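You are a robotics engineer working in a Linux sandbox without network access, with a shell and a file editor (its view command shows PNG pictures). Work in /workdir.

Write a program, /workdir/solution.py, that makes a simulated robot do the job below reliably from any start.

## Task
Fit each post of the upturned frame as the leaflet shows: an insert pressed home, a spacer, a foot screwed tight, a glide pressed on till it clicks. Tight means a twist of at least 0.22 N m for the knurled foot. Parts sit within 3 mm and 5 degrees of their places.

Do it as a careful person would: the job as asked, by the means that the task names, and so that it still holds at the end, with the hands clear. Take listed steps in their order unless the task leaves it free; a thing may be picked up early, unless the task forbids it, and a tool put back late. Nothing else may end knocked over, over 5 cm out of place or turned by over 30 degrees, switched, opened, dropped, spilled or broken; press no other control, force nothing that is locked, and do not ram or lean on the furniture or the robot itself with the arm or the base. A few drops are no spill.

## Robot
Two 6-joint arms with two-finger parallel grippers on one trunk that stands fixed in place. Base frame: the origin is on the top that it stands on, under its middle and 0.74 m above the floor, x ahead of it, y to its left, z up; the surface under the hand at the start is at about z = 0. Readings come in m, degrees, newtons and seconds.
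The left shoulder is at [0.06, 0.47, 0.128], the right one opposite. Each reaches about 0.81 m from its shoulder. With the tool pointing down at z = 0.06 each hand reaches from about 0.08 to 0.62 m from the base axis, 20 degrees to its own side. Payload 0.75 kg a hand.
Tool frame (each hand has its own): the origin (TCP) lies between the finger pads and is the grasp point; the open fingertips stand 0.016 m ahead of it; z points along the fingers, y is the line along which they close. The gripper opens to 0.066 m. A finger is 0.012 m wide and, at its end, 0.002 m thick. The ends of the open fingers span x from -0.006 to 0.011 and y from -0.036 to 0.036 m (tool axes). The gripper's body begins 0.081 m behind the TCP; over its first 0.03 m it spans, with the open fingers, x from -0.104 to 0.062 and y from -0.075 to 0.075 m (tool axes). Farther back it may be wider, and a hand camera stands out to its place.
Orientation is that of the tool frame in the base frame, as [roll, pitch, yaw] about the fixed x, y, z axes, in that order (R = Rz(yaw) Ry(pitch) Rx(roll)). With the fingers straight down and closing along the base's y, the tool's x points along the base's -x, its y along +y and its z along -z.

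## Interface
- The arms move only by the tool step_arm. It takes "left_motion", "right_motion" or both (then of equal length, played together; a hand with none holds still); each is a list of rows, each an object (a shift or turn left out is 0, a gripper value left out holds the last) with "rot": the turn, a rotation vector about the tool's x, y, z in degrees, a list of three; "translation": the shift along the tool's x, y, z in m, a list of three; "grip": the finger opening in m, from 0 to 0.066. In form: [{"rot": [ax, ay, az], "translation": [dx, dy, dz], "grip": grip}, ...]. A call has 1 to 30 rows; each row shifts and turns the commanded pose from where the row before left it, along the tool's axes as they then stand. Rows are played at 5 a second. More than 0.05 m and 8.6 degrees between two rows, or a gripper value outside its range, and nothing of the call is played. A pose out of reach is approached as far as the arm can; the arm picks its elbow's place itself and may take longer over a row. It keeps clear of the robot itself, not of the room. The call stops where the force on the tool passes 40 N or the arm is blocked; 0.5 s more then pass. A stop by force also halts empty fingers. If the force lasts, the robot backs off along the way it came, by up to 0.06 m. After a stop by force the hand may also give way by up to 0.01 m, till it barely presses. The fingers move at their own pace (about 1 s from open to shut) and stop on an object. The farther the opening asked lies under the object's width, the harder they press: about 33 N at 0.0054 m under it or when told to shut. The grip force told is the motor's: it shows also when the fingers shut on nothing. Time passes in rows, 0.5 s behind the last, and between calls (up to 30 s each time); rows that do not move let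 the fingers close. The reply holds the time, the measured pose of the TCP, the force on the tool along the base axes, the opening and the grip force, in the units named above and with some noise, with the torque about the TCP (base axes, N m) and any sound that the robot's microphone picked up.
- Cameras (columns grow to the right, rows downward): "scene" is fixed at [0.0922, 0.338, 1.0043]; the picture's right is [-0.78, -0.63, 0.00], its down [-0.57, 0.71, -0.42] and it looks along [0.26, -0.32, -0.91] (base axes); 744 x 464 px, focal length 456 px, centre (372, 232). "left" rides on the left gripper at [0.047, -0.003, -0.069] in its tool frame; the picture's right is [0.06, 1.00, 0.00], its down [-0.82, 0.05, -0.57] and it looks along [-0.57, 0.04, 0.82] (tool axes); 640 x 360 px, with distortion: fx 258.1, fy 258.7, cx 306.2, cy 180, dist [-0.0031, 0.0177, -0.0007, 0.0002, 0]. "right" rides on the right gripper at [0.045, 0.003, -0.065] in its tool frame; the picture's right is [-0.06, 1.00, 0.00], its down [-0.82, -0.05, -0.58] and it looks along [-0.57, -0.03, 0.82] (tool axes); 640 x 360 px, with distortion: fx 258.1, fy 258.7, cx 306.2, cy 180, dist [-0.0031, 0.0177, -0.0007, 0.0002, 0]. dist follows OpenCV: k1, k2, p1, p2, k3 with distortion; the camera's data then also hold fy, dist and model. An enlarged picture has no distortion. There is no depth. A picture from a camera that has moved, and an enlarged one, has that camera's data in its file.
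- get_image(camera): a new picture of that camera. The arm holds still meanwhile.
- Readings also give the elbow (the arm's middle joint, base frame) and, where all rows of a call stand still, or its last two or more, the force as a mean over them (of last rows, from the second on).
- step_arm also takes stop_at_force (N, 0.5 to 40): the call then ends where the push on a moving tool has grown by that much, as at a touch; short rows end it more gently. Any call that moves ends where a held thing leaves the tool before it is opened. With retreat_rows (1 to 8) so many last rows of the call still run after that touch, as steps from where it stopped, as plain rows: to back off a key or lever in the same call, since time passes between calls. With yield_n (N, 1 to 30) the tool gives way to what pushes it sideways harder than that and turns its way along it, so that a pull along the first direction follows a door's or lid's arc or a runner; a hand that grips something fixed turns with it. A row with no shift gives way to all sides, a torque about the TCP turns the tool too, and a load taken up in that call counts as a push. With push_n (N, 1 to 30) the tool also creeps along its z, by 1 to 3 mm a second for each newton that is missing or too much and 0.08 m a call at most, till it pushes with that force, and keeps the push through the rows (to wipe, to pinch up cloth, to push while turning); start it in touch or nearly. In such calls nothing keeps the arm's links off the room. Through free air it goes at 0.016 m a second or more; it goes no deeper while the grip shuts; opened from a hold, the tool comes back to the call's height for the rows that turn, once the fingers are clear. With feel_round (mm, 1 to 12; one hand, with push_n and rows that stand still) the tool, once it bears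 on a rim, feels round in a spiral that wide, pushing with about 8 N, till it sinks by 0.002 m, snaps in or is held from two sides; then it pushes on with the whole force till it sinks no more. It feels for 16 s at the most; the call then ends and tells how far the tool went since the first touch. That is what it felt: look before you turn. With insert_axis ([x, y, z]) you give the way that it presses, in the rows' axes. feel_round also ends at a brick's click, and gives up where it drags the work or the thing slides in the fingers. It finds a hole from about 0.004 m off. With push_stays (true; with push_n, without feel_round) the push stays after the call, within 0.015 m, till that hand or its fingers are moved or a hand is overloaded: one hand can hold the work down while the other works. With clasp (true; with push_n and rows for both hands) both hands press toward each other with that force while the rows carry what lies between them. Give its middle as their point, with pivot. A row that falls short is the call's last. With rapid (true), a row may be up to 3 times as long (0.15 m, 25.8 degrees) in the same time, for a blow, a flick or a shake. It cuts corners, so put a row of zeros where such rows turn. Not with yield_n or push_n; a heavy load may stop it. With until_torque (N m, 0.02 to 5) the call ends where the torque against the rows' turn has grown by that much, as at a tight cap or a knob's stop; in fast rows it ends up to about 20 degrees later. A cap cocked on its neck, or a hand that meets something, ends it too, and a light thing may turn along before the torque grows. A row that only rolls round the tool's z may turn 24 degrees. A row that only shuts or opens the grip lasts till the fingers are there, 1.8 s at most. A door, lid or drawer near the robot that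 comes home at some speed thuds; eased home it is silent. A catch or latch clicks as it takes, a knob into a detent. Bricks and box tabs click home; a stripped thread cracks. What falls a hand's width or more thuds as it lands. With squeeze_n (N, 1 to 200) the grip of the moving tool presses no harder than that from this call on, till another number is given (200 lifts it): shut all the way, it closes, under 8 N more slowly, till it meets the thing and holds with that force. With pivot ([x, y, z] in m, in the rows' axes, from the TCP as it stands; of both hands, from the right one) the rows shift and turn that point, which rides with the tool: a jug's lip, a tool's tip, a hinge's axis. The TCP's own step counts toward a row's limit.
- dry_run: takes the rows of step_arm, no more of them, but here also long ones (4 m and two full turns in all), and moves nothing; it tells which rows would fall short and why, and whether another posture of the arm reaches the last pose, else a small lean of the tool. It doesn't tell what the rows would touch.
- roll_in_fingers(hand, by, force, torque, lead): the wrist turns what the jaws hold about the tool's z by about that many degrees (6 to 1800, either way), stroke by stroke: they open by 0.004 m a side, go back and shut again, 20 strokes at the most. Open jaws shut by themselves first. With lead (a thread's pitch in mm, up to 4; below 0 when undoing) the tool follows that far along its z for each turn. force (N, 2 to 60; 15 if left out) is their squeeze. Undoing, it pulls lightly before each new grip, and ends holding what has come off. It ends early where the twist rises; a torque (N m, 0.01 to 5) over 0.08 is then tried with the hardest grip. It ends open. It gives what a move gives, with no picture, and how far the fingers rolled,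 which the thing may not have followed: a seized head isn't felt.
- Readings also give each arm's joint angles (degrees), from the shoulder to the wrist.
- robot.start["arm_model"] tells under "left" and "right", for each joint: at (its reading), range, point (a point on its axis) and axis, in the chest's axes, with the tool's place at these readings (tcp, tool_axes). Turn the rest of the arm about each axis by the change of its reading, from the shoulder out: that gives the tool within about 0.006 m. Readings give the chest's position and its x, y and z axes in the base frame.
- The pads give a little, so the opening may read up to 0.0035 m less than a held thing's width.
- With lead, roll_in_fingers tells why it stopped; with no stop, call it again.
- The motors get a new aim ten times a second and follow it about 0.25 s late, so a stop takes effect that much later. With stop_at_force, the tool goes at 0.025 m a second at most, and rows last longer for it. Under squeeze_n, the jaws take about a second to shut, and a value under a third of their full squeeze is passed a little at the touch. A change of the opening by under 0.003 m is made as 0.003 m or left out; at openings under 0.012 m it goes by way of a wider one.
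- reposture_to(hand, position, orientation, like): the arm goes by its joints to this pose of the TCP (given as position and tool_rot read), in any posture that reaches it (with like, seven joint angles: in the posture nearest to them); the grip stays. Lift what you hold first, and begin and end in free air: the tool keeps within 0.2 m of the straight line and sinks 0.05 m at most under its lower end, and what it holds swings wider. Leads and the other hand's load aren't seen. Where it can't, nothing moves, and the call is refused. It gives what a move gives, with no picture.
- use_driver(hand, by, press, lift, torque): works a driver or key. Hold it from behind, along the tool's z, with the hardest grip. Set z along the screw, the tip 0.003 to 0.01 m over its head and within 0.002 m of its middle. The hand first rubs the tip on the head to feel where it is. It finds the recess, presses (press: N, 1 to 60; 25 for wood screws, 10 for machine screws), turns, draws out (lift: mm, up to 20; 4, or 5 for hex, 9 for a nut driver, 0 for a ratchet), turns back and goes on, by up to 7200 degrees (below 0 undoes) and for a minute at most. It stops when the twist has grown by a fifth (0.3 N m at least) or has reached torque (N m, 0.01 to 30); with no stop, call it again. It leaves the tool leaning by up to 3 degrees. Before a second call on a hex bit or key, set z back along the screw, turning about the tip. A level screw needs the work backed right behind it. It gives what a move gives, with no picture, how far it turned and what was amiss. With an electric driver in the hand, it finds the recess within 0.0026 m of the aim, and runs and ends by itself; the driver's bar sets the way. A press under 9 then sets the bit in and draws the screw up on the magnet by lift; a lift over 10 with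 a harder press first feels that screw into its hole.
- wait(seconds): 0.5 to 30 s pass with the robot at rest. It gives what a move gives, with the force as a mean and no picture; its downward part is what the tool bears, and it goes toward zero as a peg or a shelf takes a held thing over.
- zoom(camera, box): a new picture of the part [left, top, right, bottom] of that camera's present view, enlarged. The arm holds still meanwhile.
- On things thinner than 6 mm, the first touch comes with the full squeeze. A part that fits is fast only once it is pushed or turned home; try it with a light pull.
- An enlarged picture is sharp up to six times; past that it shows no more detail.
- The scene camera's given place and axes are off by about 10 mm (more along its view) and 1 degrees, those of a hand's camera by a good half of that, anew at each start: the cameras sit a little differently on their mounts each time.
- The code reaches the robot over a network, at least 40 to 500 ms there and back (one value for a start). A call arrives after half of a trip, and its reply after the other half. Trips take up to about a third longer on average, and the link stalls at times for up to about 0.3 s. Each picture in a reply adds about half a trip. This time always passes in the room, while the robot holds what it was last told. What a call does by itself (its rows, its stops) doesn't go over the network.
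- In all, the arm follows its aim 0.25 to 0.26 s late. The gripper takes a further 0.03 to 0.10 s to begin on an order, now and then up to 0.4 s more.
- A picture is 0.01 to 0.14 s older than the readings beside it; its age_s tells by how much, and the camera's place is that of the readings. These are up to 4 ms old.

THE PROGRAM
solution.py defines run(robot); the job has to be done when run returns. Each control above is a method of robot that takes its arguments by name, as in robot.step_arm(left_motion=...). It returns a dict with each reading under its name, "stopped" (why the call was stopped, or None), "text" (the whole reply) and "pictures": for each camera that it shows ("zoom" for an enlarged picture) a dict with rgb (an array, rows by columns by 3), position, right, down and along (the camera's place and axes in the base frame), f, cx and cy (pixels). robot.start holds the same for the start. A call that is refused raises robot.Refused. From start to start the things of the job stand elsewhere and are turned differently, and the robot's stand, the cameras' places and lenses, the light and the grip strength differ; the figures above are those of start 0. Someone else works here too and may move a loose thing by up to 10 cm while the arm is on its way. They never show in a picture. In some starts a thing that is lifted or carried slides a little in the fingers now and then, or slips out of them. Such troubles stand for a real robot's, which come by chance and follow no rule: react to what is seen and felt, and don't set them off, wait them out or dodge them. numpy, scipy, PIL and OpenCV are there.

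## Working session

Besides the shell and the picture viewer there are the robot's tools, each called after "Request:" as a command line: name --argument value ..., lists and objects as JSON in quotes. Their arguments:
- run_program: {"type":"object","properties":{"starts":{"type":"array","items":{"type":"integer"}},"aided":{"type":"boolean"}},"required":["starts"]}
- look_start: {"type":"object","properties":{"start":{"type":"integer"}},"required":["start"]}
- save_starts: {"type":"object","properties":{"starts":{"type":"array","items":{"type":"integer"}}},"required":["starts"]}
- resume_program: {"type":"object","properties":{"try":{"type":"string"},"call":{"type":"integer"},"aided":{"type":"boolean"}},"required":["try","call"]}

Start 0 reads:
time: 0.0
left_position: [0.3043, 0.1818, 0.2957]
left_tool_rot: [179.4, -0.7, 179.8]
left_ft_force: [0.2, -0.3, 0.5]
left_torque: [0.0, 0.0, 0.01]
left_grip_width: 0.0661
left_finger_force: 0.1
left_joint angles: [49.6, 6.0, 0.0, 69.5, 0.2, 105.5, 49.5]
left_elbow: [0.1191, 0.401, 0.42]
right_position: [0.3382, -0.0989, 0.2433]
right_tool_rot: [-179.0, -0.8, 179.9]
right_ft_force: [0.0, 0.2, -0.1]
right_torque: [-0.02, -0.03, 0.01]
right_grip_width: 0.0661
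right_finger_force: 0.1
right_joint angles: [53.1, 23.7, 0.0, 53.9, 0.1, 103.6, 53.2]
right_elbow: [0.165, -0.3301, 0.379]
chest position: [0.0002, -0.0, 0.1284]
chest axes: [[1.0, 0.0, 0.0], [0.0, 1.0, 0.0], [0.0, 0.0, 1.0]]
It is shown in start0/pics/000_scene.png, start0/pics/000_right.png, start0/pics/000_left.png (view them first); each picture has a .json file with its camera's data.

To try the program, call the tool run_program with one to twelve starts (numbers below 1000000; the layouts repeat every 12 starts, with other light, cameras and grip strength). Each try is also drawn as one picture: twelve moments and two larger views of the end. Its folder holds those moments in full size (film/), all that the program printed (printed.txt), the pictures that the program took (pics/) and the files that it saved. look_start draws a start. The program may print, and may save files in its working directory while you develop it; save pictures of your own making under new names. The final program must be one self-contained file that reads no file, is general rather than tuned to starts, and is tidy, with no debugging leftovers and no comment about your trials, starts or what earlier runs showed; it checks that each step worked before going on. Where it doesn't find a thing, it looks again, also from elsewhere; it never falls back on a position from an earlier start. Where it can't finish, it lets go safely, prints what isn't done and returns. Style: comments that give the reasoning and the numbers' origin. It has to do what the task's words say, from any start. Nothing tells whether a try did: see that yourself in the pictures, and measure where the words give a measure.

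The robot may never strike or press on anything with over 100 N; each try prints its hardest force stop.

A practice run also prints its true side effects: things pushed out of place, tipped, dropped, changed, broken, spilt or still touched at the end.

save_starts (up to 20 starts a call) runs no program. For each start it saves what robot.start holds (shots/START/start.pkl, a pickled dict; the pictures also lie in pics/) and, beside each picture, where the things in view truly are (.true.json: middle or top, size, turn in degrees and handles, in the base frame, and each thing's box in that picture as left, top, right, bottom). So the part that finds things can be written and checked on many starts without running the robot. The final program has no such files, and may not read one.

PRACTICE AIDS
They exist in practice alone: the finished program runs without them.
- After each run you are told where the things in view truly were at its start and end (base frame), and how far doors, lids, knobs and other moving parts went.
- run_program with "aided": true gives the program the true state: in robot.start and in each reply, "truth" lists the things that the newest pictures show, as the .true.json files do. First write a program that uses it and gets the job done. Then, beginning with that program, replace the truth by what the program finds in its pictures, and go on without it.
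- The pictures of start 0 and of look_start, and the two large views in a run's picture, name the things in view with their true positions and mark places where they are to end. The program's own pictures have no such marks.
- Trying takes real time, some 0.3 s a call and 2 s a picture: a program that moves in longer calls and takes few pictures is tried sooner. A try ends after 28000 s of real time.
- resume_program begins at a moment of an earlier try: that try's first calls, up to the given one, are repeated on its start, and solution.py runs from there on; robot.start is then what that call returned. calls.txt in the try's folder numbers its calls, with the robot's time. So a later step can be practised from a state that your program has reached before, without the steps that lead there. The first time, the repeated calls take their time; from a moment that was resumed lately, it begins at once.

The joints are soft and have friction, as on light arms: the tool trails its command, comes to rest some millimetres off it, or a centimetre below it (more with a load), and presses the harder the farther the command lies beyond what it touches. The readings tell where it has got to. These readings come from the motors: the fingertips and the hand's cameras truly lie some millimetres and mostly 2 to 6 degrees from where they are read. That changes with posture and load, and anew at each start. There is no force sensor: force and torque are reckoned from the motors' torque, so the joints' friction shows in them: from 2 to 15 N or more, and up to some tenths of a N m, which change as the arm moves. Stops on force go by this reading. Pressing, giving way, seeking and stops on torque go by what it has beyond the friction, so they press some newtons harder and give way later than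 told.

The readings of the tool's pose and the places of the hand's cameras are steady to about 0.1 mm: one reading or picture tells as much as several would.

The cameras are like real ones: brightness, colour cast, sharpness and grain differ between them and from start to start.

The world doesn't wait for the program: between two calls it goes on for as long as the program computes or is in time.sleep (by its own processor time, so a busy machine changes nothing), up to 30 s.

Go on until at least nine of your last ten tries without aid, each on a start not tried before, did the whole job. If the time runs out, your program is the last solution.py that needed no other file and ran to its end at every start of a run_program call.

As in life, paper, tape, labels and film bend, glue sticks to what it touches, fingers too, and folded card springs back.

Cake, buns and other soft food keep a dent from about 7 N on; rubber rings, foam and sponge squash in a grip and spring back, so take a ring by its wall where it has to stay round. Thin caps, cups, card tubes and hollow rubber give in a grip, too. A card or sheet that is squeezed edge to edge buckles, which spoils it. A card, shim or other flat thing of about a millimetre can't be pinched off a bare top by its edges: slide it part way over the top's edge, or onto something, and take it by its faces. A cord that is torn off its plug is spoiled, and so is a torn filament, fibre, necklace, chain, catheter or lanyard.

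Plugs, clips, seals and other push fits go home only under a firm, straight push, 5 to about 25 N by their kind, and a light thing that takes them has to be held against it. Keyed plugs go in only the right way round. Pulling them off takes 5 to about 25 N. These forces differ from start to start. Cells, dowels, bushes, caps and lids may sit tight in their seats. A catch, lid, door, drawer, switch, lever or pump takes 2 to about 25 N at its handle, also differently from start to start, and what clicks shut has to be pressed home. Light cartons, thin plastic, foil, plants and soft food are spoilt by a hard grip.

```bash
cd /workdir; ls -laR . | head -50; for f in start0/pics/*.json; do echo $f; cat $f; echo; done; nproc; free -g; python3 -c "import numpy, scipy, cv2, PIL; print(numpy.__version__, scipy.__version__, cv2.__version__, PIL.__version__)"; python3 --version
```

```text
.:
total 16
drwxr-xr-x  4 agent agent 4096 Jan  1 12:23 .
drwxr-xr-x 22 root  root  4096 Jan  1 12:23 ..
drwxr-xr-x  2 agent agent 4096 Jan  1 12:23 pics
drwxr-xr-x  3 agent agent 4096 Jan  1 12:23 start0

./pics:
total 8
drwxr-xr-x 2 agent agent 4096 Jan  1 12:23 .
drwxr-xr-x 4 agent agent 4096 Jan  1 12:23 ..

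./start0:
total 12
drwxr-xr-x 3 agent agent 4096 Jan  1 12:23 .
drwxr-xr-x 4 agent agent 4096 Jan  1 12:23 ..
drwxr-xr-x 2 agent agent 4096 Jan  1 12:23 pics

./start0/pics:
total 1116
drwxr-xr-x 2 agent agent   4096 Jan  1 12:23 .
drwxr-xr-x 3 agent agent   4096 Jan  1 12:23 ..
-rw-r--r-- 1 agent agent    277 Jan  1  1970 000_left.json
-rw-r--r-- 1 agent agent 298522 Jan  1  1970 000_left.png
-rw-r--r-- 1 agent agent    280 Jan  1  1970 000_right.json
-rw-r--r-- 1 agent agent 290261 Jan  1  1970 000_right.png
-rw-r--r-- 1 agent agent    196 Jan  1  1970 000_scene.json
-rw-r--r-- 1 agent agent 529258 Jan  1  1970 000_scene.png
start0/pics/000_left.json
{"position": [0.2579, 0.1796, 0.3657], "right": [-0.0582, 0.9982, 0.0121], "down": [0.8236, 0.0412, 0.5657], "along": [0.5643, 0.0428, -0.8245], "f": 258.1, "cx": 306.2, "cy": 180.0, "fy": 258.7, "dist": [-0.0031, 0.0177, -0.0007, 0.0002, 0], "model": "radial", "age_s": 0.047}
start0/pics/000_right.json
{"position": [0.2945, -0.0952, 0.3095], "right": [0.0598, 0.9981, -0.0178], "down": [0.8238, -0.0393, 0.5656], "along": [0.5638, -0.0485, -0.8245], "f": 258.1, "cx": 306.2, "cy": 180.0, "fy": 258.7, "dist": [-0.0031, 0.0177, -0.0007, 0.0002, 0], "model": "radial", "age_s": 0.035}
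start0/pics/000_scene.json
{"position": [0.0922, 0.338, 1.0043], "right": [-0.7805, -0.6252, 0.0], "down": [-0.5687, 0.71, -0.4154], "along": [0.2597, -0.3242, -0.9096], "f": 456.5, "cx": 372.0, "cy": 232.0, "age_s": 0.031}
2
               total        used        free      shared  buff/cache   available
Mem:               3           0           3           0           0           3
Swap:              0           0           0
2.3.5 1.16.1 4.12.0 12.3.0
Python 3.13.15
```

View /workdir/start0/pics/000_scene.png

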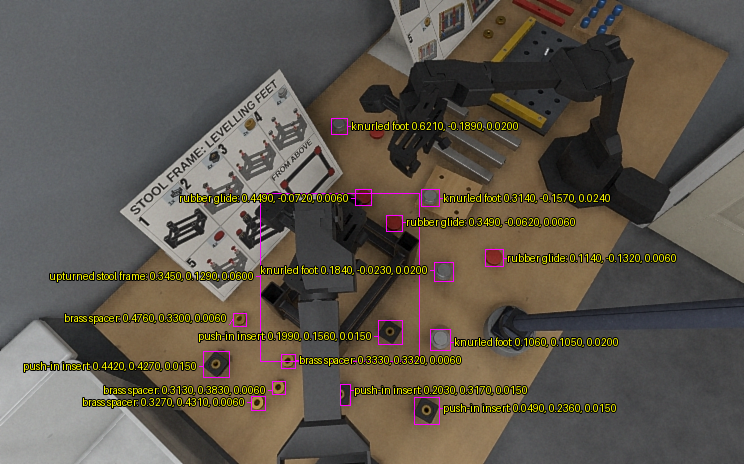

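View /workdir/start0/pics/000_right.png

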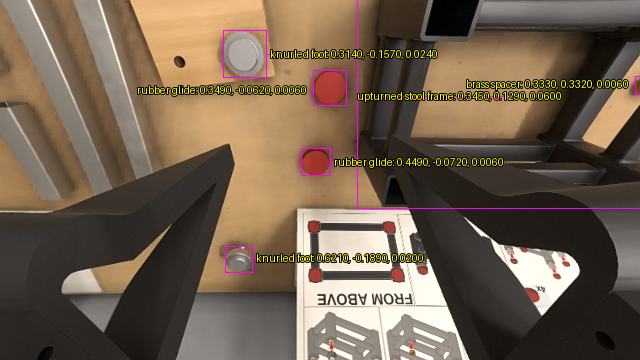

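View /workdir/start0/pics/000_left.png

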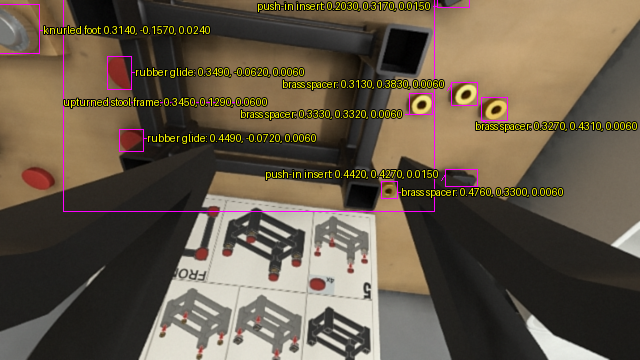

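Request:
save_starts --starts '[0,1,2,3,4,5,6,7,8,9,10,11]'

```text
shots/0: start.pkl, pics/000_scene.true.json, pics/000_right.true.json, pics/000_left.true.json
shots/1: start.pkl, pics/000_scene.true.json, pics/000_right.true.json, pics/000_left.true.json
shots/2: start.pkl, pics/000_scene.true.json, pics/000_right.true.json, pics/000_left.true.json
shots/3: start.pkl, pics/000_scene.true.json, pics/000_right.true.json, pics/000_left.true.json
shots/4: start.pkl, pics/000_scene.true.json, pics/000_right.true.json, pics/000_left.true.json
shots/5: start.pkl, pics/000_scene.true.json, pics/000_right.true.json, pics/000_left.true.json
shots/6: start.pkl, pics/000_scene.true.json, pics/000_right.true.json, pics/000_left.true.json
shots/7: start.pkl, pics/000_scene.true.json, pics/000_right.true.json, pics/000_left.true.json
shots/8: start.pkl, pics/000_scene.true.json, pics/000_right.true.json, pics/000_left.true.json
shots/9: start.pkl, pics/000_scene.true.json, pics/000_right.true.json, pics/000_left.true.json
shots/10: start.pkl, pics/000_scene.true.json, pics/000_right.true.json, pics/000_left.true.json
shots/11: start.pkl, pics/000_scene.true.json, pics/000_right.true.json, pics/000_left.true.json
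```

```bash
cd /workdir; ls shots/0 shots/0/pics; cat shots/0/pics/000_scene.true.json; echo; python3 -c "
import pickle
d=pickle.load(open('shots/0/start.pkl','rb'))
for k,v in d.items():
    if k=='pictures':
        for c,p in v.items(): print(c,{a:(b if a!='rgb' else b.shape) for a,b in p.items()})
    else: print(k,':',v)
"
```

```text
shots/0:
pics
start.pkl

shots/0/pics:
000_left.json
000_left.png
000_left.true.json
000_right.json
000_right.png
000_right.true.json
000_scene.json
000_scene.png
000_scene.true.json
{"time_s": 0.0, "things": [{"name": "upturned stool frame", "centre": [0.345, 0.129, 0.06], "size": [0.288, 0.188, 0.12], "yaw": -89.0, "tilt": 0, "foot_top_z": [0.0, 0.12], "box": [260, 193, 419, 361]}, {"name": "brass spacer", "centre": [0.313, 0.383, 0.006], "size": [0.026, 0.026, 0.012], "yaw": -84.0, "tilt": 0, "foot_top_z": [0.0, 0.012], "box": [272, 381, 285, 394]}, {"name": "brass spacer", "centre": [0.333, 0.332, 0.006], "size": [0.026, 0.026, 0.012], "yaw": -24.0, "tilt": 0, "foot_top_z": [0.0, 0.012], "box": [281, 354, 295, 368]}, {"name": "brass spacer", "centre": [0.476, 0.33, 0.006], "size": [0.026, 0.026, 0.012], "yaw": -142.0, "tilt": 0, "foot_top_z": [0.0, 0.012], "box": [233, 313, 246, 326]}, {"name": "brass spacer", "centre": [0.327, 0.431, 0.006], "size": [0.026, 0.026, 0.012], "yaw": -166.0, "tilt": 0, "foot_top_z": [0.0, 0.012], "box": [251, 396, 265, 410]}, {"name": "push-in insert", "centre": [0.049, 0.236, 0.015], "size": [0.038, 0.038, 0.029], "yaw": 9.0, "tilt": 0, "foot_top_z": [0.0, 0.029], "box": [414, 397, 439, 424]}, {"name": "knurled foot", "centre": [0.106, 0.105, 0.02], "size": [0.042, 0.042, 0.04], "yaw": 139.0, "tilt": 0, "foot_top_z": [0.0, 0.04], "box": [430, 329, 450, 350]}, {"name": "rubber glide", "centre": [0.114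, -0.132, 0.006], "size": [0.039, 0.039, 0.012], "yaw": 100.0, "tilt": 0, "foot_top_z": [0.0, 0.012], "box": [485, 249, 503, 266]}, {"name": "push-in insert", "centre": [0.442, 0.427, 0.015], "size": [0.038, 0.038, 0.029], "yaw": 2.0, "tilt": 0, "foot_top_z": [0.0, 0.029], "box": [203, 351, 229, 377]}, {"name": "knurled foot", "centre": [0.621, -0.189, 0.02], "size": [0.042, 0.042, 0.04], "yaw": -35.0, "tilt": 0, "foot_top_z": [0.0, 0.04], "box": [331, 118, 347, 134]}, {"name": "rubber glide", "centre": [0.449, -0.072, 0.006], "size": [0.039, 0.039, 0.012], "yaw": -108.0, "tilt": 0, "foot_top_z": [0.0, 0.012], "box": [355, 189, 371, 205]}, {"name": "push-in insert", "centre": [0.203, 0.317, 0.015], "size": [0.038, 0.038, 0.029], "yaw": 123.0, "tilt": 0, "foot_top_z": [0.0, 0.029], "box": [340, 384, 350, 405]}, {"name": "knurled foot", "centre": [0.314, -0.157, 0.024], "size": [0.042, 0.042, 0.04], "yaw": -81.0, "tilt": 0, "foot_top_z": [0.004, 0.044], "box": [421, 189, 439, 206]}, {"name": "rubber glide", "centre": [0.349, -0.062, 0.006], "size": [0.039, 0.039, 0.012], "yaw": 85.0, "tilt": 0, "foot_top_z": [0.0, 0.012], "box": [386, 215, 402, 231]}, {"name": "push-in insert", "centre": [0.199, 0.156, 0.015], "size": [0.038, 0.038, 0.029], "yaw": -175.0, "tilt": 0, "foot_top_z": [0.0, 0.029], "box": [378, 320, 402, 344]}, {"name": "knurled foot", "centre": [0.184, -0.023, 0.02], "size": [0.042, 0.042, 0.04], "yaw": -134.0, "tilt": 0, "foot_top_z": [0.0, 0.04], "box": [434, 262, 453, 281]}]}
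stopped : None
text : time: 0.0
left_position: [0.3043, 0.1818, 0.2957]
left_tool_rot: [179.4, -0.7, 179.8]
left_ft_force: [0.2, -0.3, 0.5]
left_torque: [0.0, 0.0, 0.01]
left_grip_width: 0.0661
left_finger_force: 0.1
left_joint angles: [49.6, 6.0, 0.0, 69.5, 0.2, 105.5, 49.5]
left_elbow: [0.1191, 0.401, 0.42]
right_position: [0.3382, -0.0989, 0.2433]
right_tool_rot: [-179.0, -0.8, 179.9]
right_ft_force: [0.0, 0.2, -0.1]
right_torque: [-0.02, -0.03, 0.01]
right_grip_width: 0.0661
right_finger_force: 0.1
right_joint angles: [53.1, 23.7, 0.0, 53.9, 0.1, 103.6, 53.2]
right_elbow: [0.165, -0.3301, 0.379]
chest position: [0.0002, -0.0, 0.1284]
chest axes: [[1.0, 0.0, 0.0], [0.0, 1.0, 0.0], [0.0, 0.0, 1.0]]
time : 0.0
left_position : [0.3043, 0.1818, 0.2957]
left_tool_rot : [179.4, -0.7, 179.8]
left_ft_force : [0.2, -0.3, 0.5]
left_torque : [0.0, 0.0, 0.01]
left_grip_width : 0.0661
left_finger_force : 0.1
left_joint angles : [49.6, 6.0, 0.0, 69.5, 0.2, 105.5, 49.5]
left_elbow : [0.1191, 0.401, 0.42]
right_position : [0.3382, -0.0989, 0.2433]
right_tool_rot : [-179.0, -0.8, 179.9]
right_ft_force : [0.0, 0.2, -0.1]
right_torque : [-0.02, -0.03, 0.01]
right_grip_width : 0.0661
right_finger_force : 0.1
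right_joint angles : [53.1, 23.7, 0.0, 53.9, 0.1, 103.6, 53.2]
right_elbow : [0.165, -0.3301, 0.379]
chest position : [0.0002, -0.0, 0.1284]
chest axes : [[1.0, 0.0, 0.0], [0.0, 1.0, 0.0], [0.0, 0.0, 1.0]]
scene {'position': array([0.0922, 0.338 , 1.0043]), 'right': array([-0.7805, -0.6252,  0.    ]), 'down': array([-0.5687,  0.71  , -0.4154]), 'along': array([ 0.2597, -0.3242, -0.9096]), 'f': 456.5, 'cx': 372.0, 'cy': 232.0, 'age_s': 0.031, 'rgb': (464, 744, 3)}
right {'position': array([ 0.2945, -0.0952,  0.3095]), 'right': array([ 0.0598,  0.9981, -0.0178]), 'down': array([ 0.8238, -0.0393,  0.5656]), 'along': array([ 0.5638, -0.0485, -0.8245]), 'f': 258.1, 'cx': 306.2, 'cy': 180.0, 'fy': 258.7, 'dist': array([-0.0031,  0.0177, -0.0007,  0.0002,  0.    ]), 'model': 'radial', 'age_s': 0.035, 'rgb': (360, 640, 3)}
left {'position': array([0.2579, 0.1796, 0.3657]), 'right': array([-0.0582,  0.9982,  0.0121]), 'down': array([0.8236, 0.0412, 0.5657]), 'along': array([ 0.5643,  0.0428, -0.8245]), 'f': 258.1, 'cx': 306.2, 'cy': 180.0, 'fy': 258.7, 'dist': array([-0.0031,  0.0177, -0.0007,  0.0002,  0.    ]), 'model': 'radial', 'age_s': 0.047, 'rgb': (360, 640, 3)}
arm_model : {'left': {'at': [49.64, 6.01, 0.0, 69.46, 0.16, 105.52, 49.47], 'range': [[-175.0, 175.0], [-104.0, 70.0], [0.0, 0.0], [2.0, 178.0], [-175.0, 175.0], [-105.0, 126.0], [-175.0, 175.0]], 'point': [[0.06, 0.47, -0.048], [0.06, 0.47, 0.0], [0.06, 0.47, 0.0], [0.1187, 0.4009, 0.2922], [0.2441, 0.2534, 0.3423], [0.3068, 0.1797, 0.3674], [0.3054, 0.1809, 0.2627]], 'axis': [[0.0, 0.0, -1.0], [0.762, 0.6476, 0.0], [0.0, 0.0, 0.0], [0.762, 0.6476, 0.0], [-0.6269, 0.7376, -0.251], [0.7624, 0.6471, -0.0028], [0.0132, -0.0113, 0.9998]], 'slides': [False, False, False, False, False, False, False], 'tcp': [0.3042, 0.1819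, 0.1677], 'tool_axes': [[-0.9999, 0.0028, 0.0124], [0.0029, 0.9999, 0.0112], [-0.0124, 0.0113, -0.9999]]}, 'right': {'at': [53.13, 23.7, 0.0, 53.92, 0.06, 103.64, 53.19], 'range': [[-175.0, 175.0], [-104.0, 70.0], [0.0, 0.0], [2.0, 178.0], [-175.0, 175.0], [-105.0, 126.0], [-175.0, 175.0]], 'point': [[0.06, -0.47, -0.048], [0.06, -0.47, 0.0], [0.06, -0.47, 0.0], [0.1651, -0.3299, 0.2508], [0.2823, -0.1736, 0.2937], [0.3408, -0.0955, 0.3151], [0.3394, -0.0972, 0.2104]], 'axis': [[0.0, 0.0, 1.0], [-0.8001, 0.5999, 0.0], [0.0, 0.0, 0.0], [-0.8001, 0.5999, 0.0], [0.586, 0.7814, 0.2145], [-0.8002, 0.5997, 0.0011], [-0.014, -0.017, -0.9998]], 'slides': [False, False, False, False, False, False, False], 'tcp': [0.3381, -0.0989, 0.1154], 'tool_axes': [[-0.9999, 0.0015, 0.0132], [0.0013, 0.9999, -0.017], [-0.0133, -0.017, -0.9998]]}}
```

View /workdir/shots/0/pics/000_scene.png

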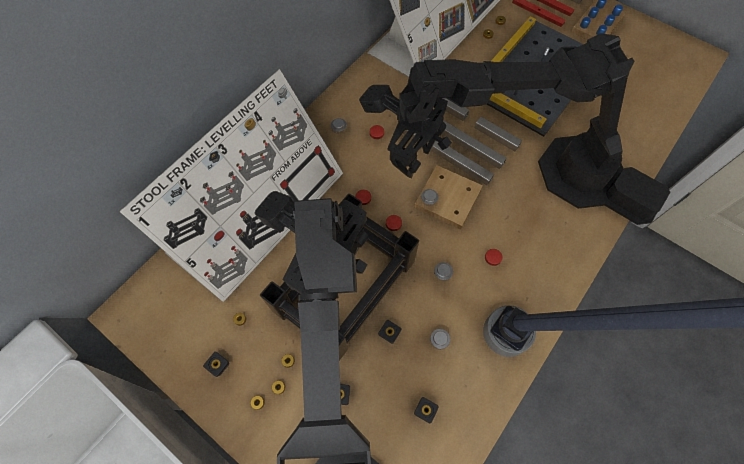

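```bash
cd /workdir; mkdir -p dev; cat > dev/mont.py <<'E'
import sys,cv2,numpy as np
def mont(files,cols,out,scale=1.0,labels=None):
    ims=[cv2.imread(f) if isinstance(f,str) else f for f in files]
    ims=[cv2.resize(i,None,fx=scale,fy=scale,interpolation=cv2.INTER_AREA if scale<1 else cv2.INTER_CUBIC) for i in ims]
    h=max(i.shape[0] for i in ims);w=max(i.shape[1] for i in ims)
    rows=(len(ims)+cols-1)//cols
    M=np.zeros((rows*h,cols*w,3),np.uint8)
    for k,i in enumerate(ims):
        i=i.copy()
        l=labels[k] if labels else (files[k][-28:] if isinstance(files[k],str) else str(k))
        cv2.putText(i,l,(3,12),0,0.42,(0,255,255),1)
        M[k//cols*h:k//cols*h+i.shape[0],k%cols*w:k%cols*w+i.shape[1]]=i
    cv2.imwrite(out,M)
if __name__=='__main__':
    mont(sys.argv[4:],int(sys.argv[2]),sys.argv[1],float(sys.argv[3]))
E
python3 dev/mont.py dev/a.png 2 1 shots/{1,2,3,4,5,6}/pics/000_scene.png; python3 dev/mont.py dev/b.png 2 1 shots/{7,8,9,10,11}/pics/000_scene.png
python3 - <<'E'
import json,pickle
for s in range(12):
    T={}
    for c in ['scene','left','right']:
        for t in json.load(open(f'/workdir/shots/{s}/pics/000_{c}.true.json'))['things']:
            T[(t['name'],tuple(t['centre']))]=t
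    d=pickle.load(open(f'/workdir/shots/{s}/start.pkl','rb'))
    print('start',s,d['left_position'],d['right_position'],d['chest position'],d['arm_model']['left']['point'][1],d['arm_model']['right']['point'][1], d['pictures']['scene']['position'])
    names=sorted(set(k[0] for k in T))
    for n in names:
        ts=[t for k,t in T.items() if k[0]==n]
        print('  ',n,ts[0]['size'],[(t['centre'],t['yaw'] if 'frame' in n or 'insert' in n else '',t['tilt'] or '') for t in ts])
E
```

```text
start 0 [0.3043, 0.1818, 0.2957] [0.3382, -0.0989, 0.2433] [0.0002, -0.0, 0.1284] [0.06, 0.47, 0.0] [0.06, -0.47, 0.0] [0.0922 0.338  1.0043]
   brass spacer [0.026, 0.026, 0.012] [([0.313, 0.383, 0.006], '', ''), ([0.333, 0.332, 0.006], '', ''), ([0.476, 0.33, 0.006], '', ''), ([0.327, 0.431, 0.006], '', '')]
   knurled foot [0.042, 0.042, 0.04] [([0.106, 0.105, 0.02], '', ''), ([0.621, -0.189, 0.02], '', ''), ([0.314, -0.157, 0.024], '', ''), ([0.184, -0.023, 0.02], '', '')]
   push-in insert [0.038, 0.038, 0.029] [([0.049, 0.236, 0.015], 9.0, ''), ([0.442, 0.427, 0.015], 2.0, ''), ([0.203, 0.317, 0.015], 123.0, ''), ([0.199, 0.156, 0.015], -175.0, '')]
   rubber glide [0.039, 0.039, 0.012] [([0.114, -0.132, 0.006], '', ''), ([0.449, -0.072, 0.006], '', ''), ([0.349, -0.062, 0.006], '', '')]
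   upturned stool frame [0.288, 0.188, 0.12] [([0.345, 0.129, 0.06], -89.0, '')]
start 1 [0.3178, 0.1551, 0.2454] [0.3344, -0.1103, 0.2446] [0.0, 0.0, 0.128] [0.06, 0.47, 0.0] [0.06, -0.47, 0.0] [-0.1232  0.7856  1.2688]
   brass spacer [0.026, 0.026, 0.012] [([0.429, 0.297, 0.006], '', ''), ([0.483, 0.339, 0.006], '', ''), ([0.591, 0.392, 0.006], '', ''), ([0.457, 0.424, 0.006], '', '')]
   knurled foot [0.042, 0.042, 0.04] [([0.289, -0.132, 0.024], '', ''), ([0.133, -0.141, 0.02], '', ''), ([0.202, -0.096, 0.02], '', ''), ([0.447, -0.044, 0.02], '', '')]
   push-in insert [0.038, 0.038, 0.029] [([0.439, 0.141, 0.015], 13.0, ''), ([0.336, 0.41, 0.015], -158.0, ''), ([0.383, 0.499, 0.015], 175.0, ''), ([0.241, 0.424, 0.015], -85.0, '')]
   rubber glide [0.039, 0.039, 0.012] [([0.458, 0.078, 0.006], '', ''), ([0.523, -0.155, 0.006], '', ''), ([0.551, -0.299, 0.006], '', '')]
   upturned stool frame [0.288, 0.188, 0.12] [([0.231, 0.169, 0.06], 52.0, '')]
start 2 [0.3238, 0.1407, 0.2449] [0.3233, -0.1401, 0.2734] [-0.0001, 0.0001, 0.1279] [0.06, 0.47, 0.0] [0.06, -0.47, 0.0] [-0.4107  0.8142  1.5458]
   brass spacer [0.026, 0.026, 0.012] [([0.427, 0.299, 0.006], '', ''), ([0.306, 0.437, 0.006], '', ''), ([0.305, 0.345, 0.006], '', ''), ([0.415, 0.367, 0.006], '', '')]
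   knurled foot [0.042, 0.042, 0.04] [([0.635, -0.161, 0.02], '', ''), ([0.17, 0.0, 0.02], '', ''), ([0.485, -0.139, 0.02], '', ''), ([0.136, -0.162, 0.02], '', 180)]
   push-in insert [0.038, 0.038, 0.029] [([0.484, 0.473, 0.015], 116.0, ''), ([0.205, 0.299, 0.015], -156.0, ''), ([0.241, 0.18, 0.015], 155.0, ''), ([0.365, 0.301, 0.015], -166.0, '')]
   rubber glide [0.039, 0.039, 0.012] [([0.4, -0.146, 0.006], '', ''), ([0.434, -0.219, 0.006], '', ''), ([0.241, 0.048, 0.006], '', '')]
   upturned stool frame [0.288, 0.188, 0.12] [([0.411, 0.098, 0.06], 87.0, '')]
start 3 [0.3265, 0.2625, 0.268] [0.3406, -0.0877, 0.2437] [0.0001, 0.0003, 0.1279] [0.06, 0.47, 0.0] [0.06, -0.47, 0.0] [0.0724 0.1954 1.1157]
   brass spacer [0.026, 0.026, 0.012] [([0.605, 0.41, 0.006], '', ''), ([0.451, 0.252, 0.006], '', ''), ([0.329, 0.422, 0.006], '', ''), ([0.136, 0.358, 0.006], '', '')]
   knurled foot [0.042, 0.042, 0.04] [([0.281, -0.027, 0.02], '', ''), ([0.437, -0.045, 0.02], '', ''), ([0.143, -0.061, 0.02], '', ''), ([0.455, -0.136, 0.02], '', '')]
   push-in insert [0.038, 0.038, 0.029] [([0.47, 0.366, 0.015], 10.0, ''), ([0.462, 0.16, 0.015], -166.0, ''), ([0.219, 0.379, 0.015], 40.0, ''), ([0.405, 0.433, 0.015], -93.0, '')]
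   rubber glide [0.039, 0.039, 0.012] [([0.426, 0.018, 0.006], '', ''), ([0.35, -0.023, 0.006], '', ''), ([0.471, 0.094, 0.006], '', '')]
   upturned stool frame [0.288, 0.188, 0.12] [([0.232, 0.18, 0.06], 166.0, '')]
start 4 [0.3788, 0.4302, 0.2934] [0.3946, -0.4689, 0.2018] [-0.0001, -0.0002, 0.1283] [0.06, 0.47, 0.0] [0.06, -0.47, 0.0] [-0.2546 -0.3865  1.0187]
   brass spacer [0.026, 0.026, 0.012] [([0.554, 0.518, 0.006], '', ''), ([0.435, 0.508, 0.006], '', ''), ([0.327, 0.439, 0.006], '', ''), ([0.234, 0.477, 0.006], '', '')]
   knurled foot [0.042, 0.042, 0.04] [([0.466, 0.15, 0.02], '', ''), ([0.218, 0.026, 0.02], '', ''), ([0.138, 0.219, 0.02], '', ''), ([0.441, 0.027, 0.02], '', '')]
   push-in insert [0.038, 0.038, 0.029] [([0.457, 0.56, 0.015], 176.0, ''), ([0.476, 0.391, 0.015], 142.0, ''), ([0.171, 0.323, 0.015], -35.0, ''), ([0.243, 0.424, 0.015], -175.0, '')]
   rubber glide [0.039, 0.039, 0.012] [([0.137, -0.076, 0.006], '', ''), ([0.539, -0.054, 0.006], '', ''), ([0.464, 0.286, 0.006], '', '')]
   upturned stool frame [0.288, 0.188, 0.12] [([0.312, 0.229, 0.06], -89.0, '')]
start 5 [0.3149, 0.161, 0.2441] [0.3457, -0.0662, 0.2429] [0.0, 0.0, 0.128] [0.06, 0.47, 0.0] [0.06, -0.47, 0.0] [0.1041 0.8075 0.8098]
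   brass spacer [0.026, 0.026, 0.012] [([0.33, 0.371, 0.006], '', ''), ([0.472, 0.087, 0.006], '', ''), ([0.395, 0.38, 0.006], '', ''), ([0.222, 0.435, 0.006], '', '')]
   knurled foot [0.042, 0.042, 0.04] [([0.139, 0.172, 0.02], '', ''), ([0.117, -0.21, 0.023], '', 5), ([0.326, -0.103, 0.02], '', ''), ([0.217, -0.183, 0.024], '', '')]
   push-in insert [0.038, 0.038, 0.029] [([0.469, 0.427, 0.015], 177.0, ''), ([0.313, 0.47, 0.015], -120.0, ''), ([0.254, 0.346, 0.015], 7.0, ''), ([0.195, 0.27, 0.015], -173.0, '')]
   rubber glide [0.039, 0.039, 0.012] [([0.477, -0.131, 0.006], '', ''), ([0.472, -0.04, 0.006], '', ''), ([0.559, -0.151, 0.006], '', '')]
   upturned stool frame [0.288, 0.188, 0.12] [([0.332, 0.12, 0.06], -90.0, '')]
start 6 [0.4131, 0.4122, 0.2453] [0.3945, -0.4693, 0.2021] [-0.0, 0.0001, 0.1283] [0.06, 0.47, 0.0] [0.06, -0.47, 0.0] [-0.3169 -0.7543  1.1131]
   brass spacer [0.026, 0.026, 0.012] [([0.233, 0.424, 0.006], '', ''), ([0.655, 0.456, 0.006], '', ''), ([0.471, 0.345, 0.006], '', ''), ([0.516, 0.522, 0.006], '', '')]
   knurled foot [0.042, 0.042, 0.04] [([0.139, 0.156, 0.02], '', ''), ([0.14, 0.017, 0.02], '', ''), ([0.462, 0.155, 0.02], '', ''), ([0.338, 0.016, 0.02], '', '')]
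   push-in insert [0.038, 0.038, 0.029] [([0.395, 0.471, 0.015], -5.0, ''), ([0.259, 0.551, 0.015], 47.0, ''), ([0.45, 0.538, 0.015], -62.0, ''), ([0.393, 0.602, 0.015], 10.0, '')]
   rubber glide [0.039, 0.039, 0.012] [([0.429, -0.024, 0.006], '', ''), ([0.442, -0.132, 0.006], '', ''), ([0.48, 0.071, 0.006], '', '')]
   upturned stool frame [0.288, 0.188, 0.12] [([0.323, 0.223, 0.06], -90.0, '')]
start 7 [0.2991, 0.1894, 0.2895] [0.3462, -0.0644, 0.2428] [0.0, 0.0, 0.1279] [0.06, 0.47, 0.0] [0.06, -0.47, 0.0] [ 0.118  -0.5339  0.8373]
   brass spacer [0.026, 0.026, 0.012] [([0.284, 0.3, 0.006], '', ''), ([0.421, 0.375, 0.006], '', ''), ([0.455, 0.487, 0.006], '', ''), ([0.457, 0.44, 0.006], '', '')]
   knurled foot [0.042, 0.042, 0.04] [([0.171, 0.051, 0.02], '', ''), ([0.42, -0.22, 0.02], '', ''), ([0.164, -0.048, 0.02], '', ''), ([0.113, -0.158, 0.02], '', '')]
   push-in insert [0.038, 0.038, 0.029] [([0.058, 0.326, 0.015], 109.0, ''), ([0.118, 0.249, 0.015], 43.0, ''), ([0.245, 0.463, 0.015], 119.0, ''), ([0.167, 0.132, 0.015], -117.0, '')]
   rubber glide [0.039, 0.039, 0.012] [([0.484, 0.004, 0.006], '', ''), ([0.469, -0.1, 0.006], '', ''), ([0.399, -0.14, 0.006], '', '')]
   upturned stool frame [0.288, 0.188, 0.12] [([0.335, 0.115, 0.06], -90.0, '')]
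start 8 [0.313, 0.165, 0.2448] [0.3307, -0.1205, 0.2439] [0.0, -0.0001, 0.1279] [0.06, 0.47, 0.0] [0.06, -0.47, 0.0] [-0.2681  0.8438  1.1151]
   brass spacer [0.026, 0.026, 0.012] [([0.243, 0.305, 0.006], '', ''), ([0.638, 0.387, 0.006], '', ''), ([0.205, 0.254, 0.006], '', ''), ([0.192, 0.441, 0.006], '', '')]
   knurled foot [0.042, 0.042, 0.04] [([0.145, 0.162, 0.02], '', ''), ([0.157, -0.15, 0.02], '', ''), ([0.18, -0.027, 0.02], '', ''), ([0.442, -0.22, 0.02], '', '')]
   push-in insert [0.038, 0.038, 0.029] [([0.19, 0.371, 0.015], 66.0, ''), ([0.47, 0.34, 0.015], -122.0, ''), ([0.401, 0.379, 0.015], -77.0, ''), ([0.299, 0.404, 0.015], -171.0, '')]
   rubber glide [0.039, 0.039, 0.012] [([0.466, -0.118, 0.006], '', ''), ([0.537, -0.189, 0.006], '', ''), ([0.481, 0.012, 0.006], '', '')]
   upturned stool frame [0.288, 0.188, 0.12] [([0.342, 0.123, 0.06], -89.0, '')]
start 9 [0.2823, 0.3099, 0.3312] [0.2869, -0.0241, 0.2662] [0.0, -0.0001, 0.1281] [0.06, 0.47, 0.0] [0.06, -0.47, 0.0] [-0.0254 -0.389   0.9247]
   brass spacer [0.026, 0.026, 0.012] [([0.446, 0.416, 0.006], '', ''), ([0.592, 0.455, 0.006], '', ''), ([0.376, 0.411, 0.006], '', ''), ([0.18, 0.397, 0.006], '', '')]
   knurled foot [0.042, 0.042, 0.04] [([0.074, -0.2, 0.02], '', ''), ([0.406, -0.142, 0.02], '', ''), ([0.141, 0.176, 0.02], '', ''), ([0.191, 0.074, 0.02], '', '')]
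   push-in insert [0.038, 0.038, 0.029] [([0.277, 0.513, 0.015], -122.0, ''), ([0.474, 0.291, 0.015], 42.0, ''), ([0.249, 0.377, 0.015], 103.0, ''), ([0.163, 0.286, 0.015], -85.0, '')]
   rubber glide [0.039, 0.039, 0.012] [([0.12, -0.122, 0.006], '', ''), ([0.411, -0.066, 0.006], '', ''), ([0.491, 0.179, 0.006], '', '')]
   upturned stool frame [0.288, 0.188, 0.12] [([0.335, 0.165, 0.06], -90.0, '')]
start 10 [0.3362, 0.2487, 0.245] [0.3448, -0.069, 0.2424] [0.0, -0.0, 0.1282] [0.06, 0.47, 0.0] [0.06, -0.47, 0.0] [-0.1961  1.0641  1.4674]
   brass spacer [0.026, 0.026, 0.012] [([0.379, 0.436, 0.006], '', ''), ([0.44, 0.364, 0.006], '', ''), ([0.454, 0.455, 0.006], '', ''), ([0.39, 0.374, 0.006], '', '')]
   knurled foot [0.042, 0.042, 0.04] [([0.477, 0.128, 0.02], '', ''), ([0.428, -0.112, 0.02], '', 180), ([0.302, -0.029, 0.02], '', ''), ([0.189, -0.119, 0.02], '', '')]
   push-in insert [0.038, 0.038, 0.029] [([0.285, 0.368, 0.015], 111.0, ''), ([0.255, 0.462, 0.015], -72.0, ''), ([0.542, 0.483, 0.015], -23.0, '')]
   rubber glide [0.039, 0.039, 0.012] [([0.146, 0.055, 0.006], '', ''), ([0.573, -0.098, 0.006], '', ''), ([0.41, -0.039, 0.006], '', ''), ([0.437, -0.159, 0.006], '', '')]
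   upturned stool frame [0.288, 0.188, 0.12] [([0.335, 0.165, 0.06], -90.0, '')]
start 11 [0.278, 0.0789, 0.2705] [0.3157, -0.1566, 0.2452] [-0.0001, -0.0, 0.128] [0.06, 0.47, 0.0] [0.06, -0.47, 0.0] [-0.2641  0.6415  1.1772]
   brass spacer [0.026, 0.026, 0.012] [([0.141, 0.36, 0.006], '', ''), ([0.39, 0.02, 0.006], '', ''), ([0.372, 0.34, 0.006], '', ''), ([0.194, 0.359, 0.006], '', '')]
   knurled foot [0.042, 0.042, 0.04] [([0.334, -0.249, 0.02], '', ''), ([0.503, -0.168, 0.02], '', ''), ([0.323, -0.128, 0.024], '', ''), ([0.483, -0.061, 0.02], '', '')]
   push-in insert [0.038, 0.038, 0.029] [([0.49, 0.354, 0.015], -179.0, ''), ([0.338, 0.458, 0.015], -151.0, ''), ([0.465, 0.458, 0.015], -98.0, ''), ([0.465, 0.239, 0.015], 133.0, '')]
   rubber glide [0.039, 0.039, 0.012] [([0.391, 0.252, 0.006], '', ''), ([0.583, -0.204, 0.006], '', ''), ([0.449, 0.085, 0.006], '', '')]
   upturned stool frame [0.288, 0.188, 0.12] [([0.241, 0.079, 0.06], -82.0, '')]
```

View /workdir/dev/a.png

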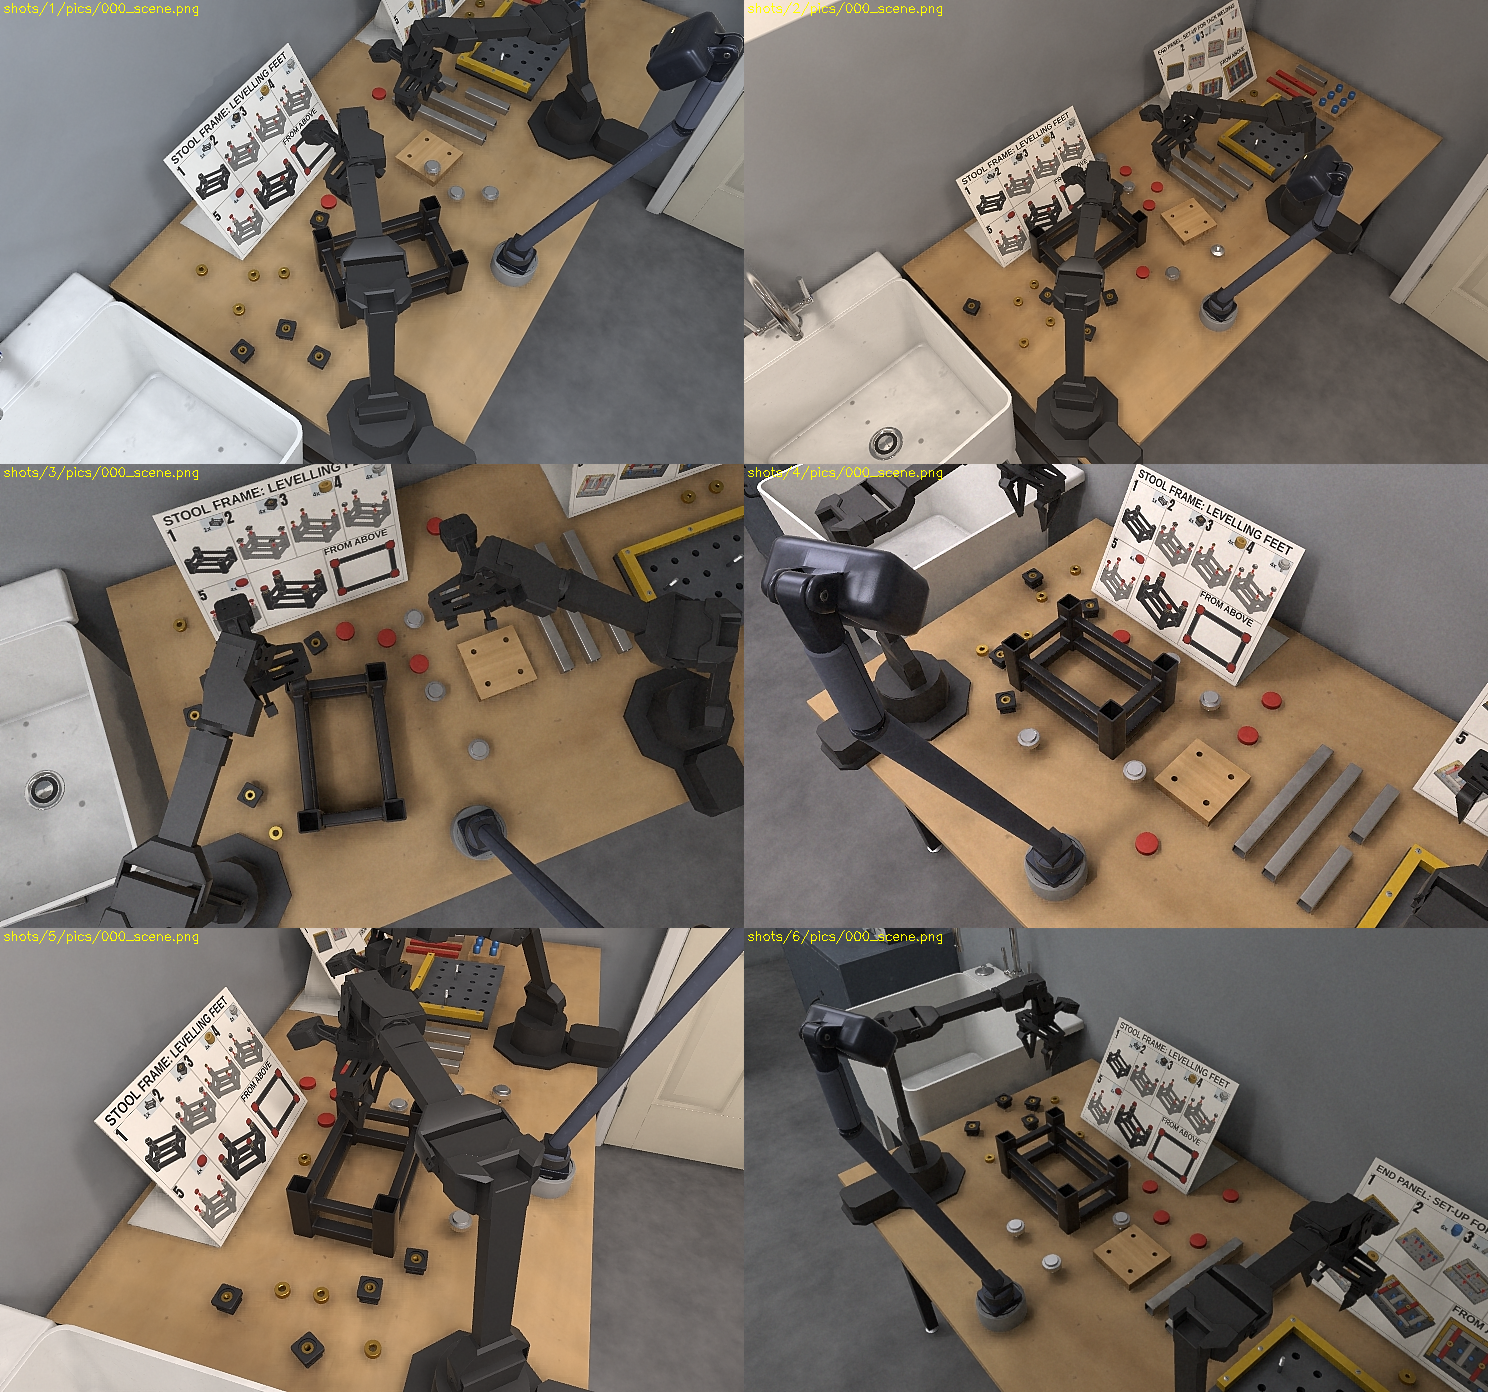

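View /workdir/dev/b.png

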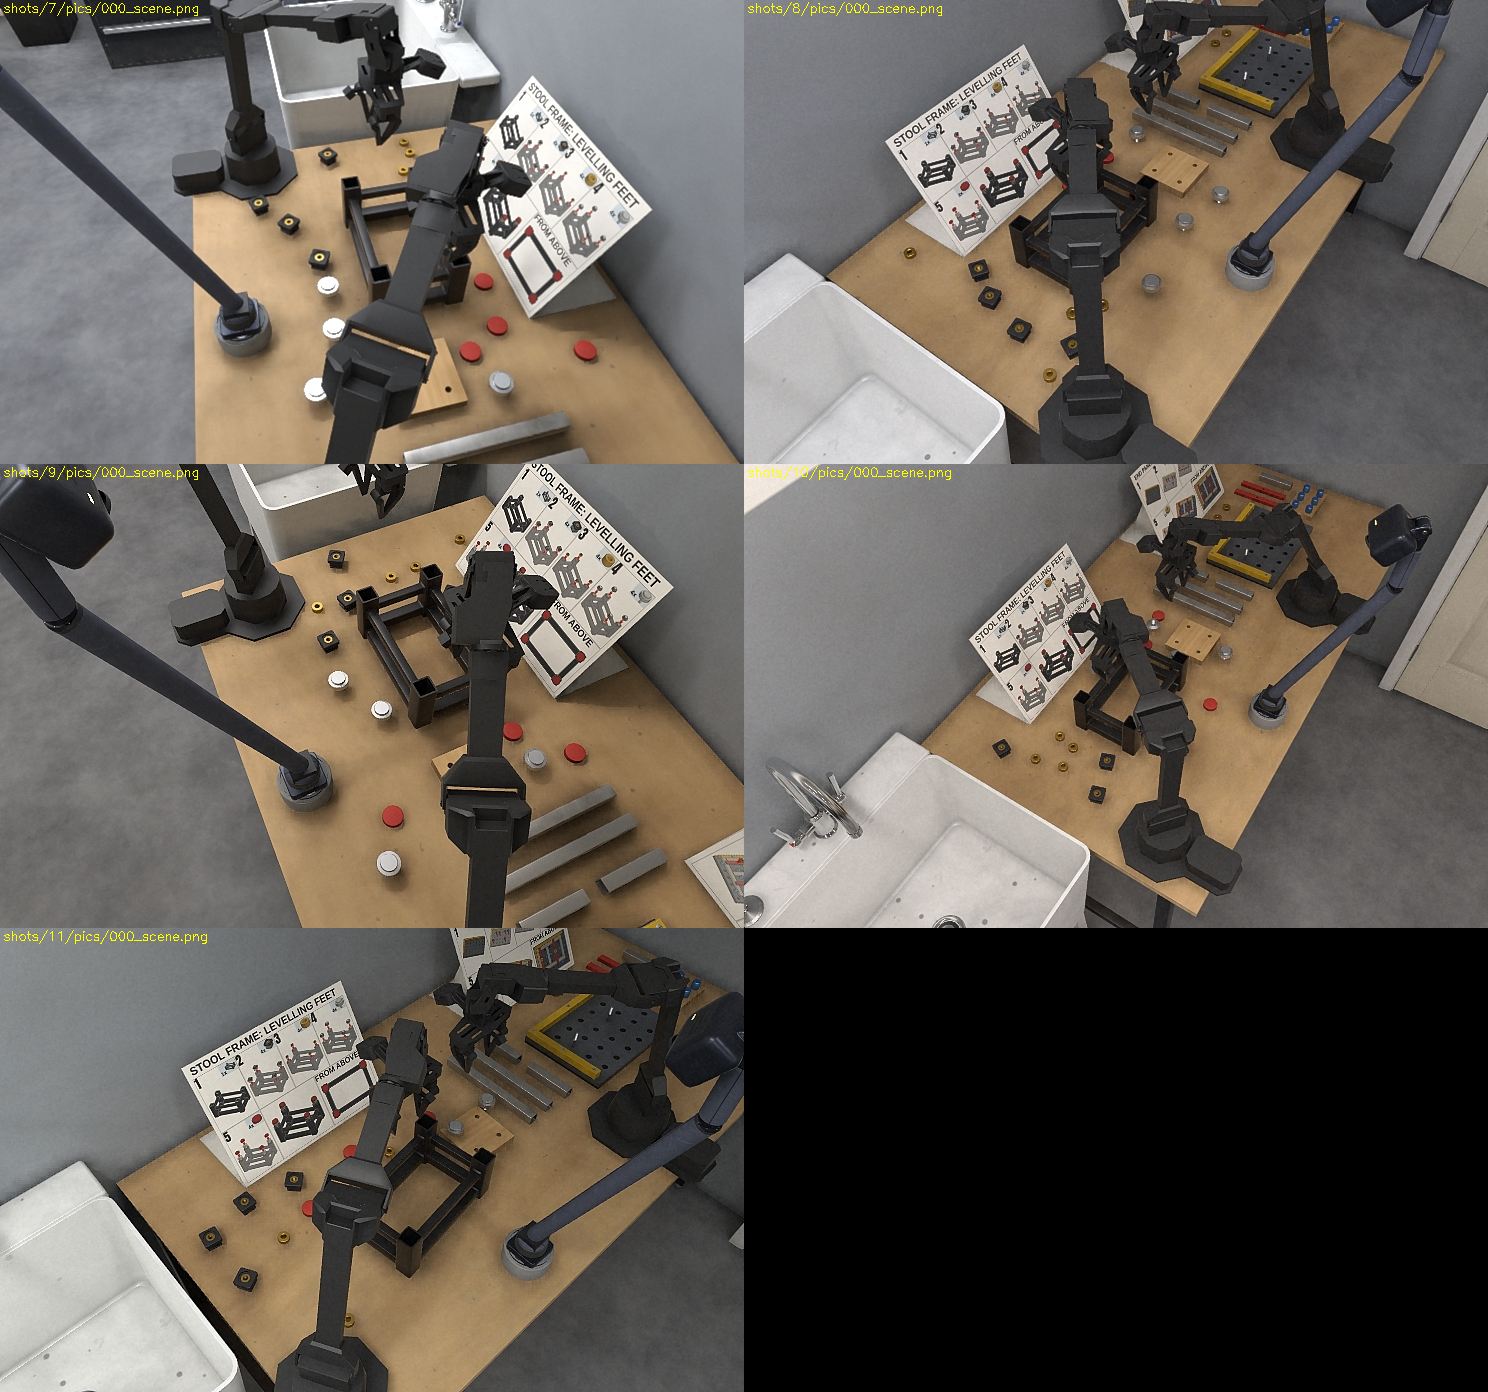

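```bash
cd /workdir; cat > solution.py <<'E'
def run(robot):
    print([m for m in dir(robot) if not m.startswith('_')])
    r=robot.zoom(camera='scene',box=[345,0,570,225])
    print(r['text']); print({k:v for k,v in r['pictures']['zoom'].items() if k!='rgb'}, r['pictures']['zoom']['rgb'].shape)
    for box in ([370,0,494,90],[430,40,554,130],[350,70,474,160],[440,130,564,220],[240,100,364,240],[250,120,450,300],[260,220,420,330],[430,200,560,320]):
        r=robot.zoom(camera='scene',box=box)
        print({k:v for k,v in r['pictures']['zoom'].items() if k!='rgb'}, r['pictures']['zoom']['rgb'].shape, r.get('time'))
    r=robot.get_image(camera='left'); print(r.keys(), r['text'])
    r=robot.step_arm(left_motion=[{"translation":[0,0,-0.01]}]); print(r.keys(), r['text'], r['pictures'].keys())
    r=robot.wait(seconds=0.5); print(r.keys(), r['text'], r['pictures'].keys())
    r=robot.dry_run(left_motion=[{"translation":[-0.5,0,-0.01]}]); print(r)
    import inspect
    for m in dir(robot):
        if not m.startswith('_') and callable(getattr(robot,m)):
            try: print(m, inspect.signature(getattr(robot,m)))
            except Exception as e: print(m,e)
E
```

```text
(no output)
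```

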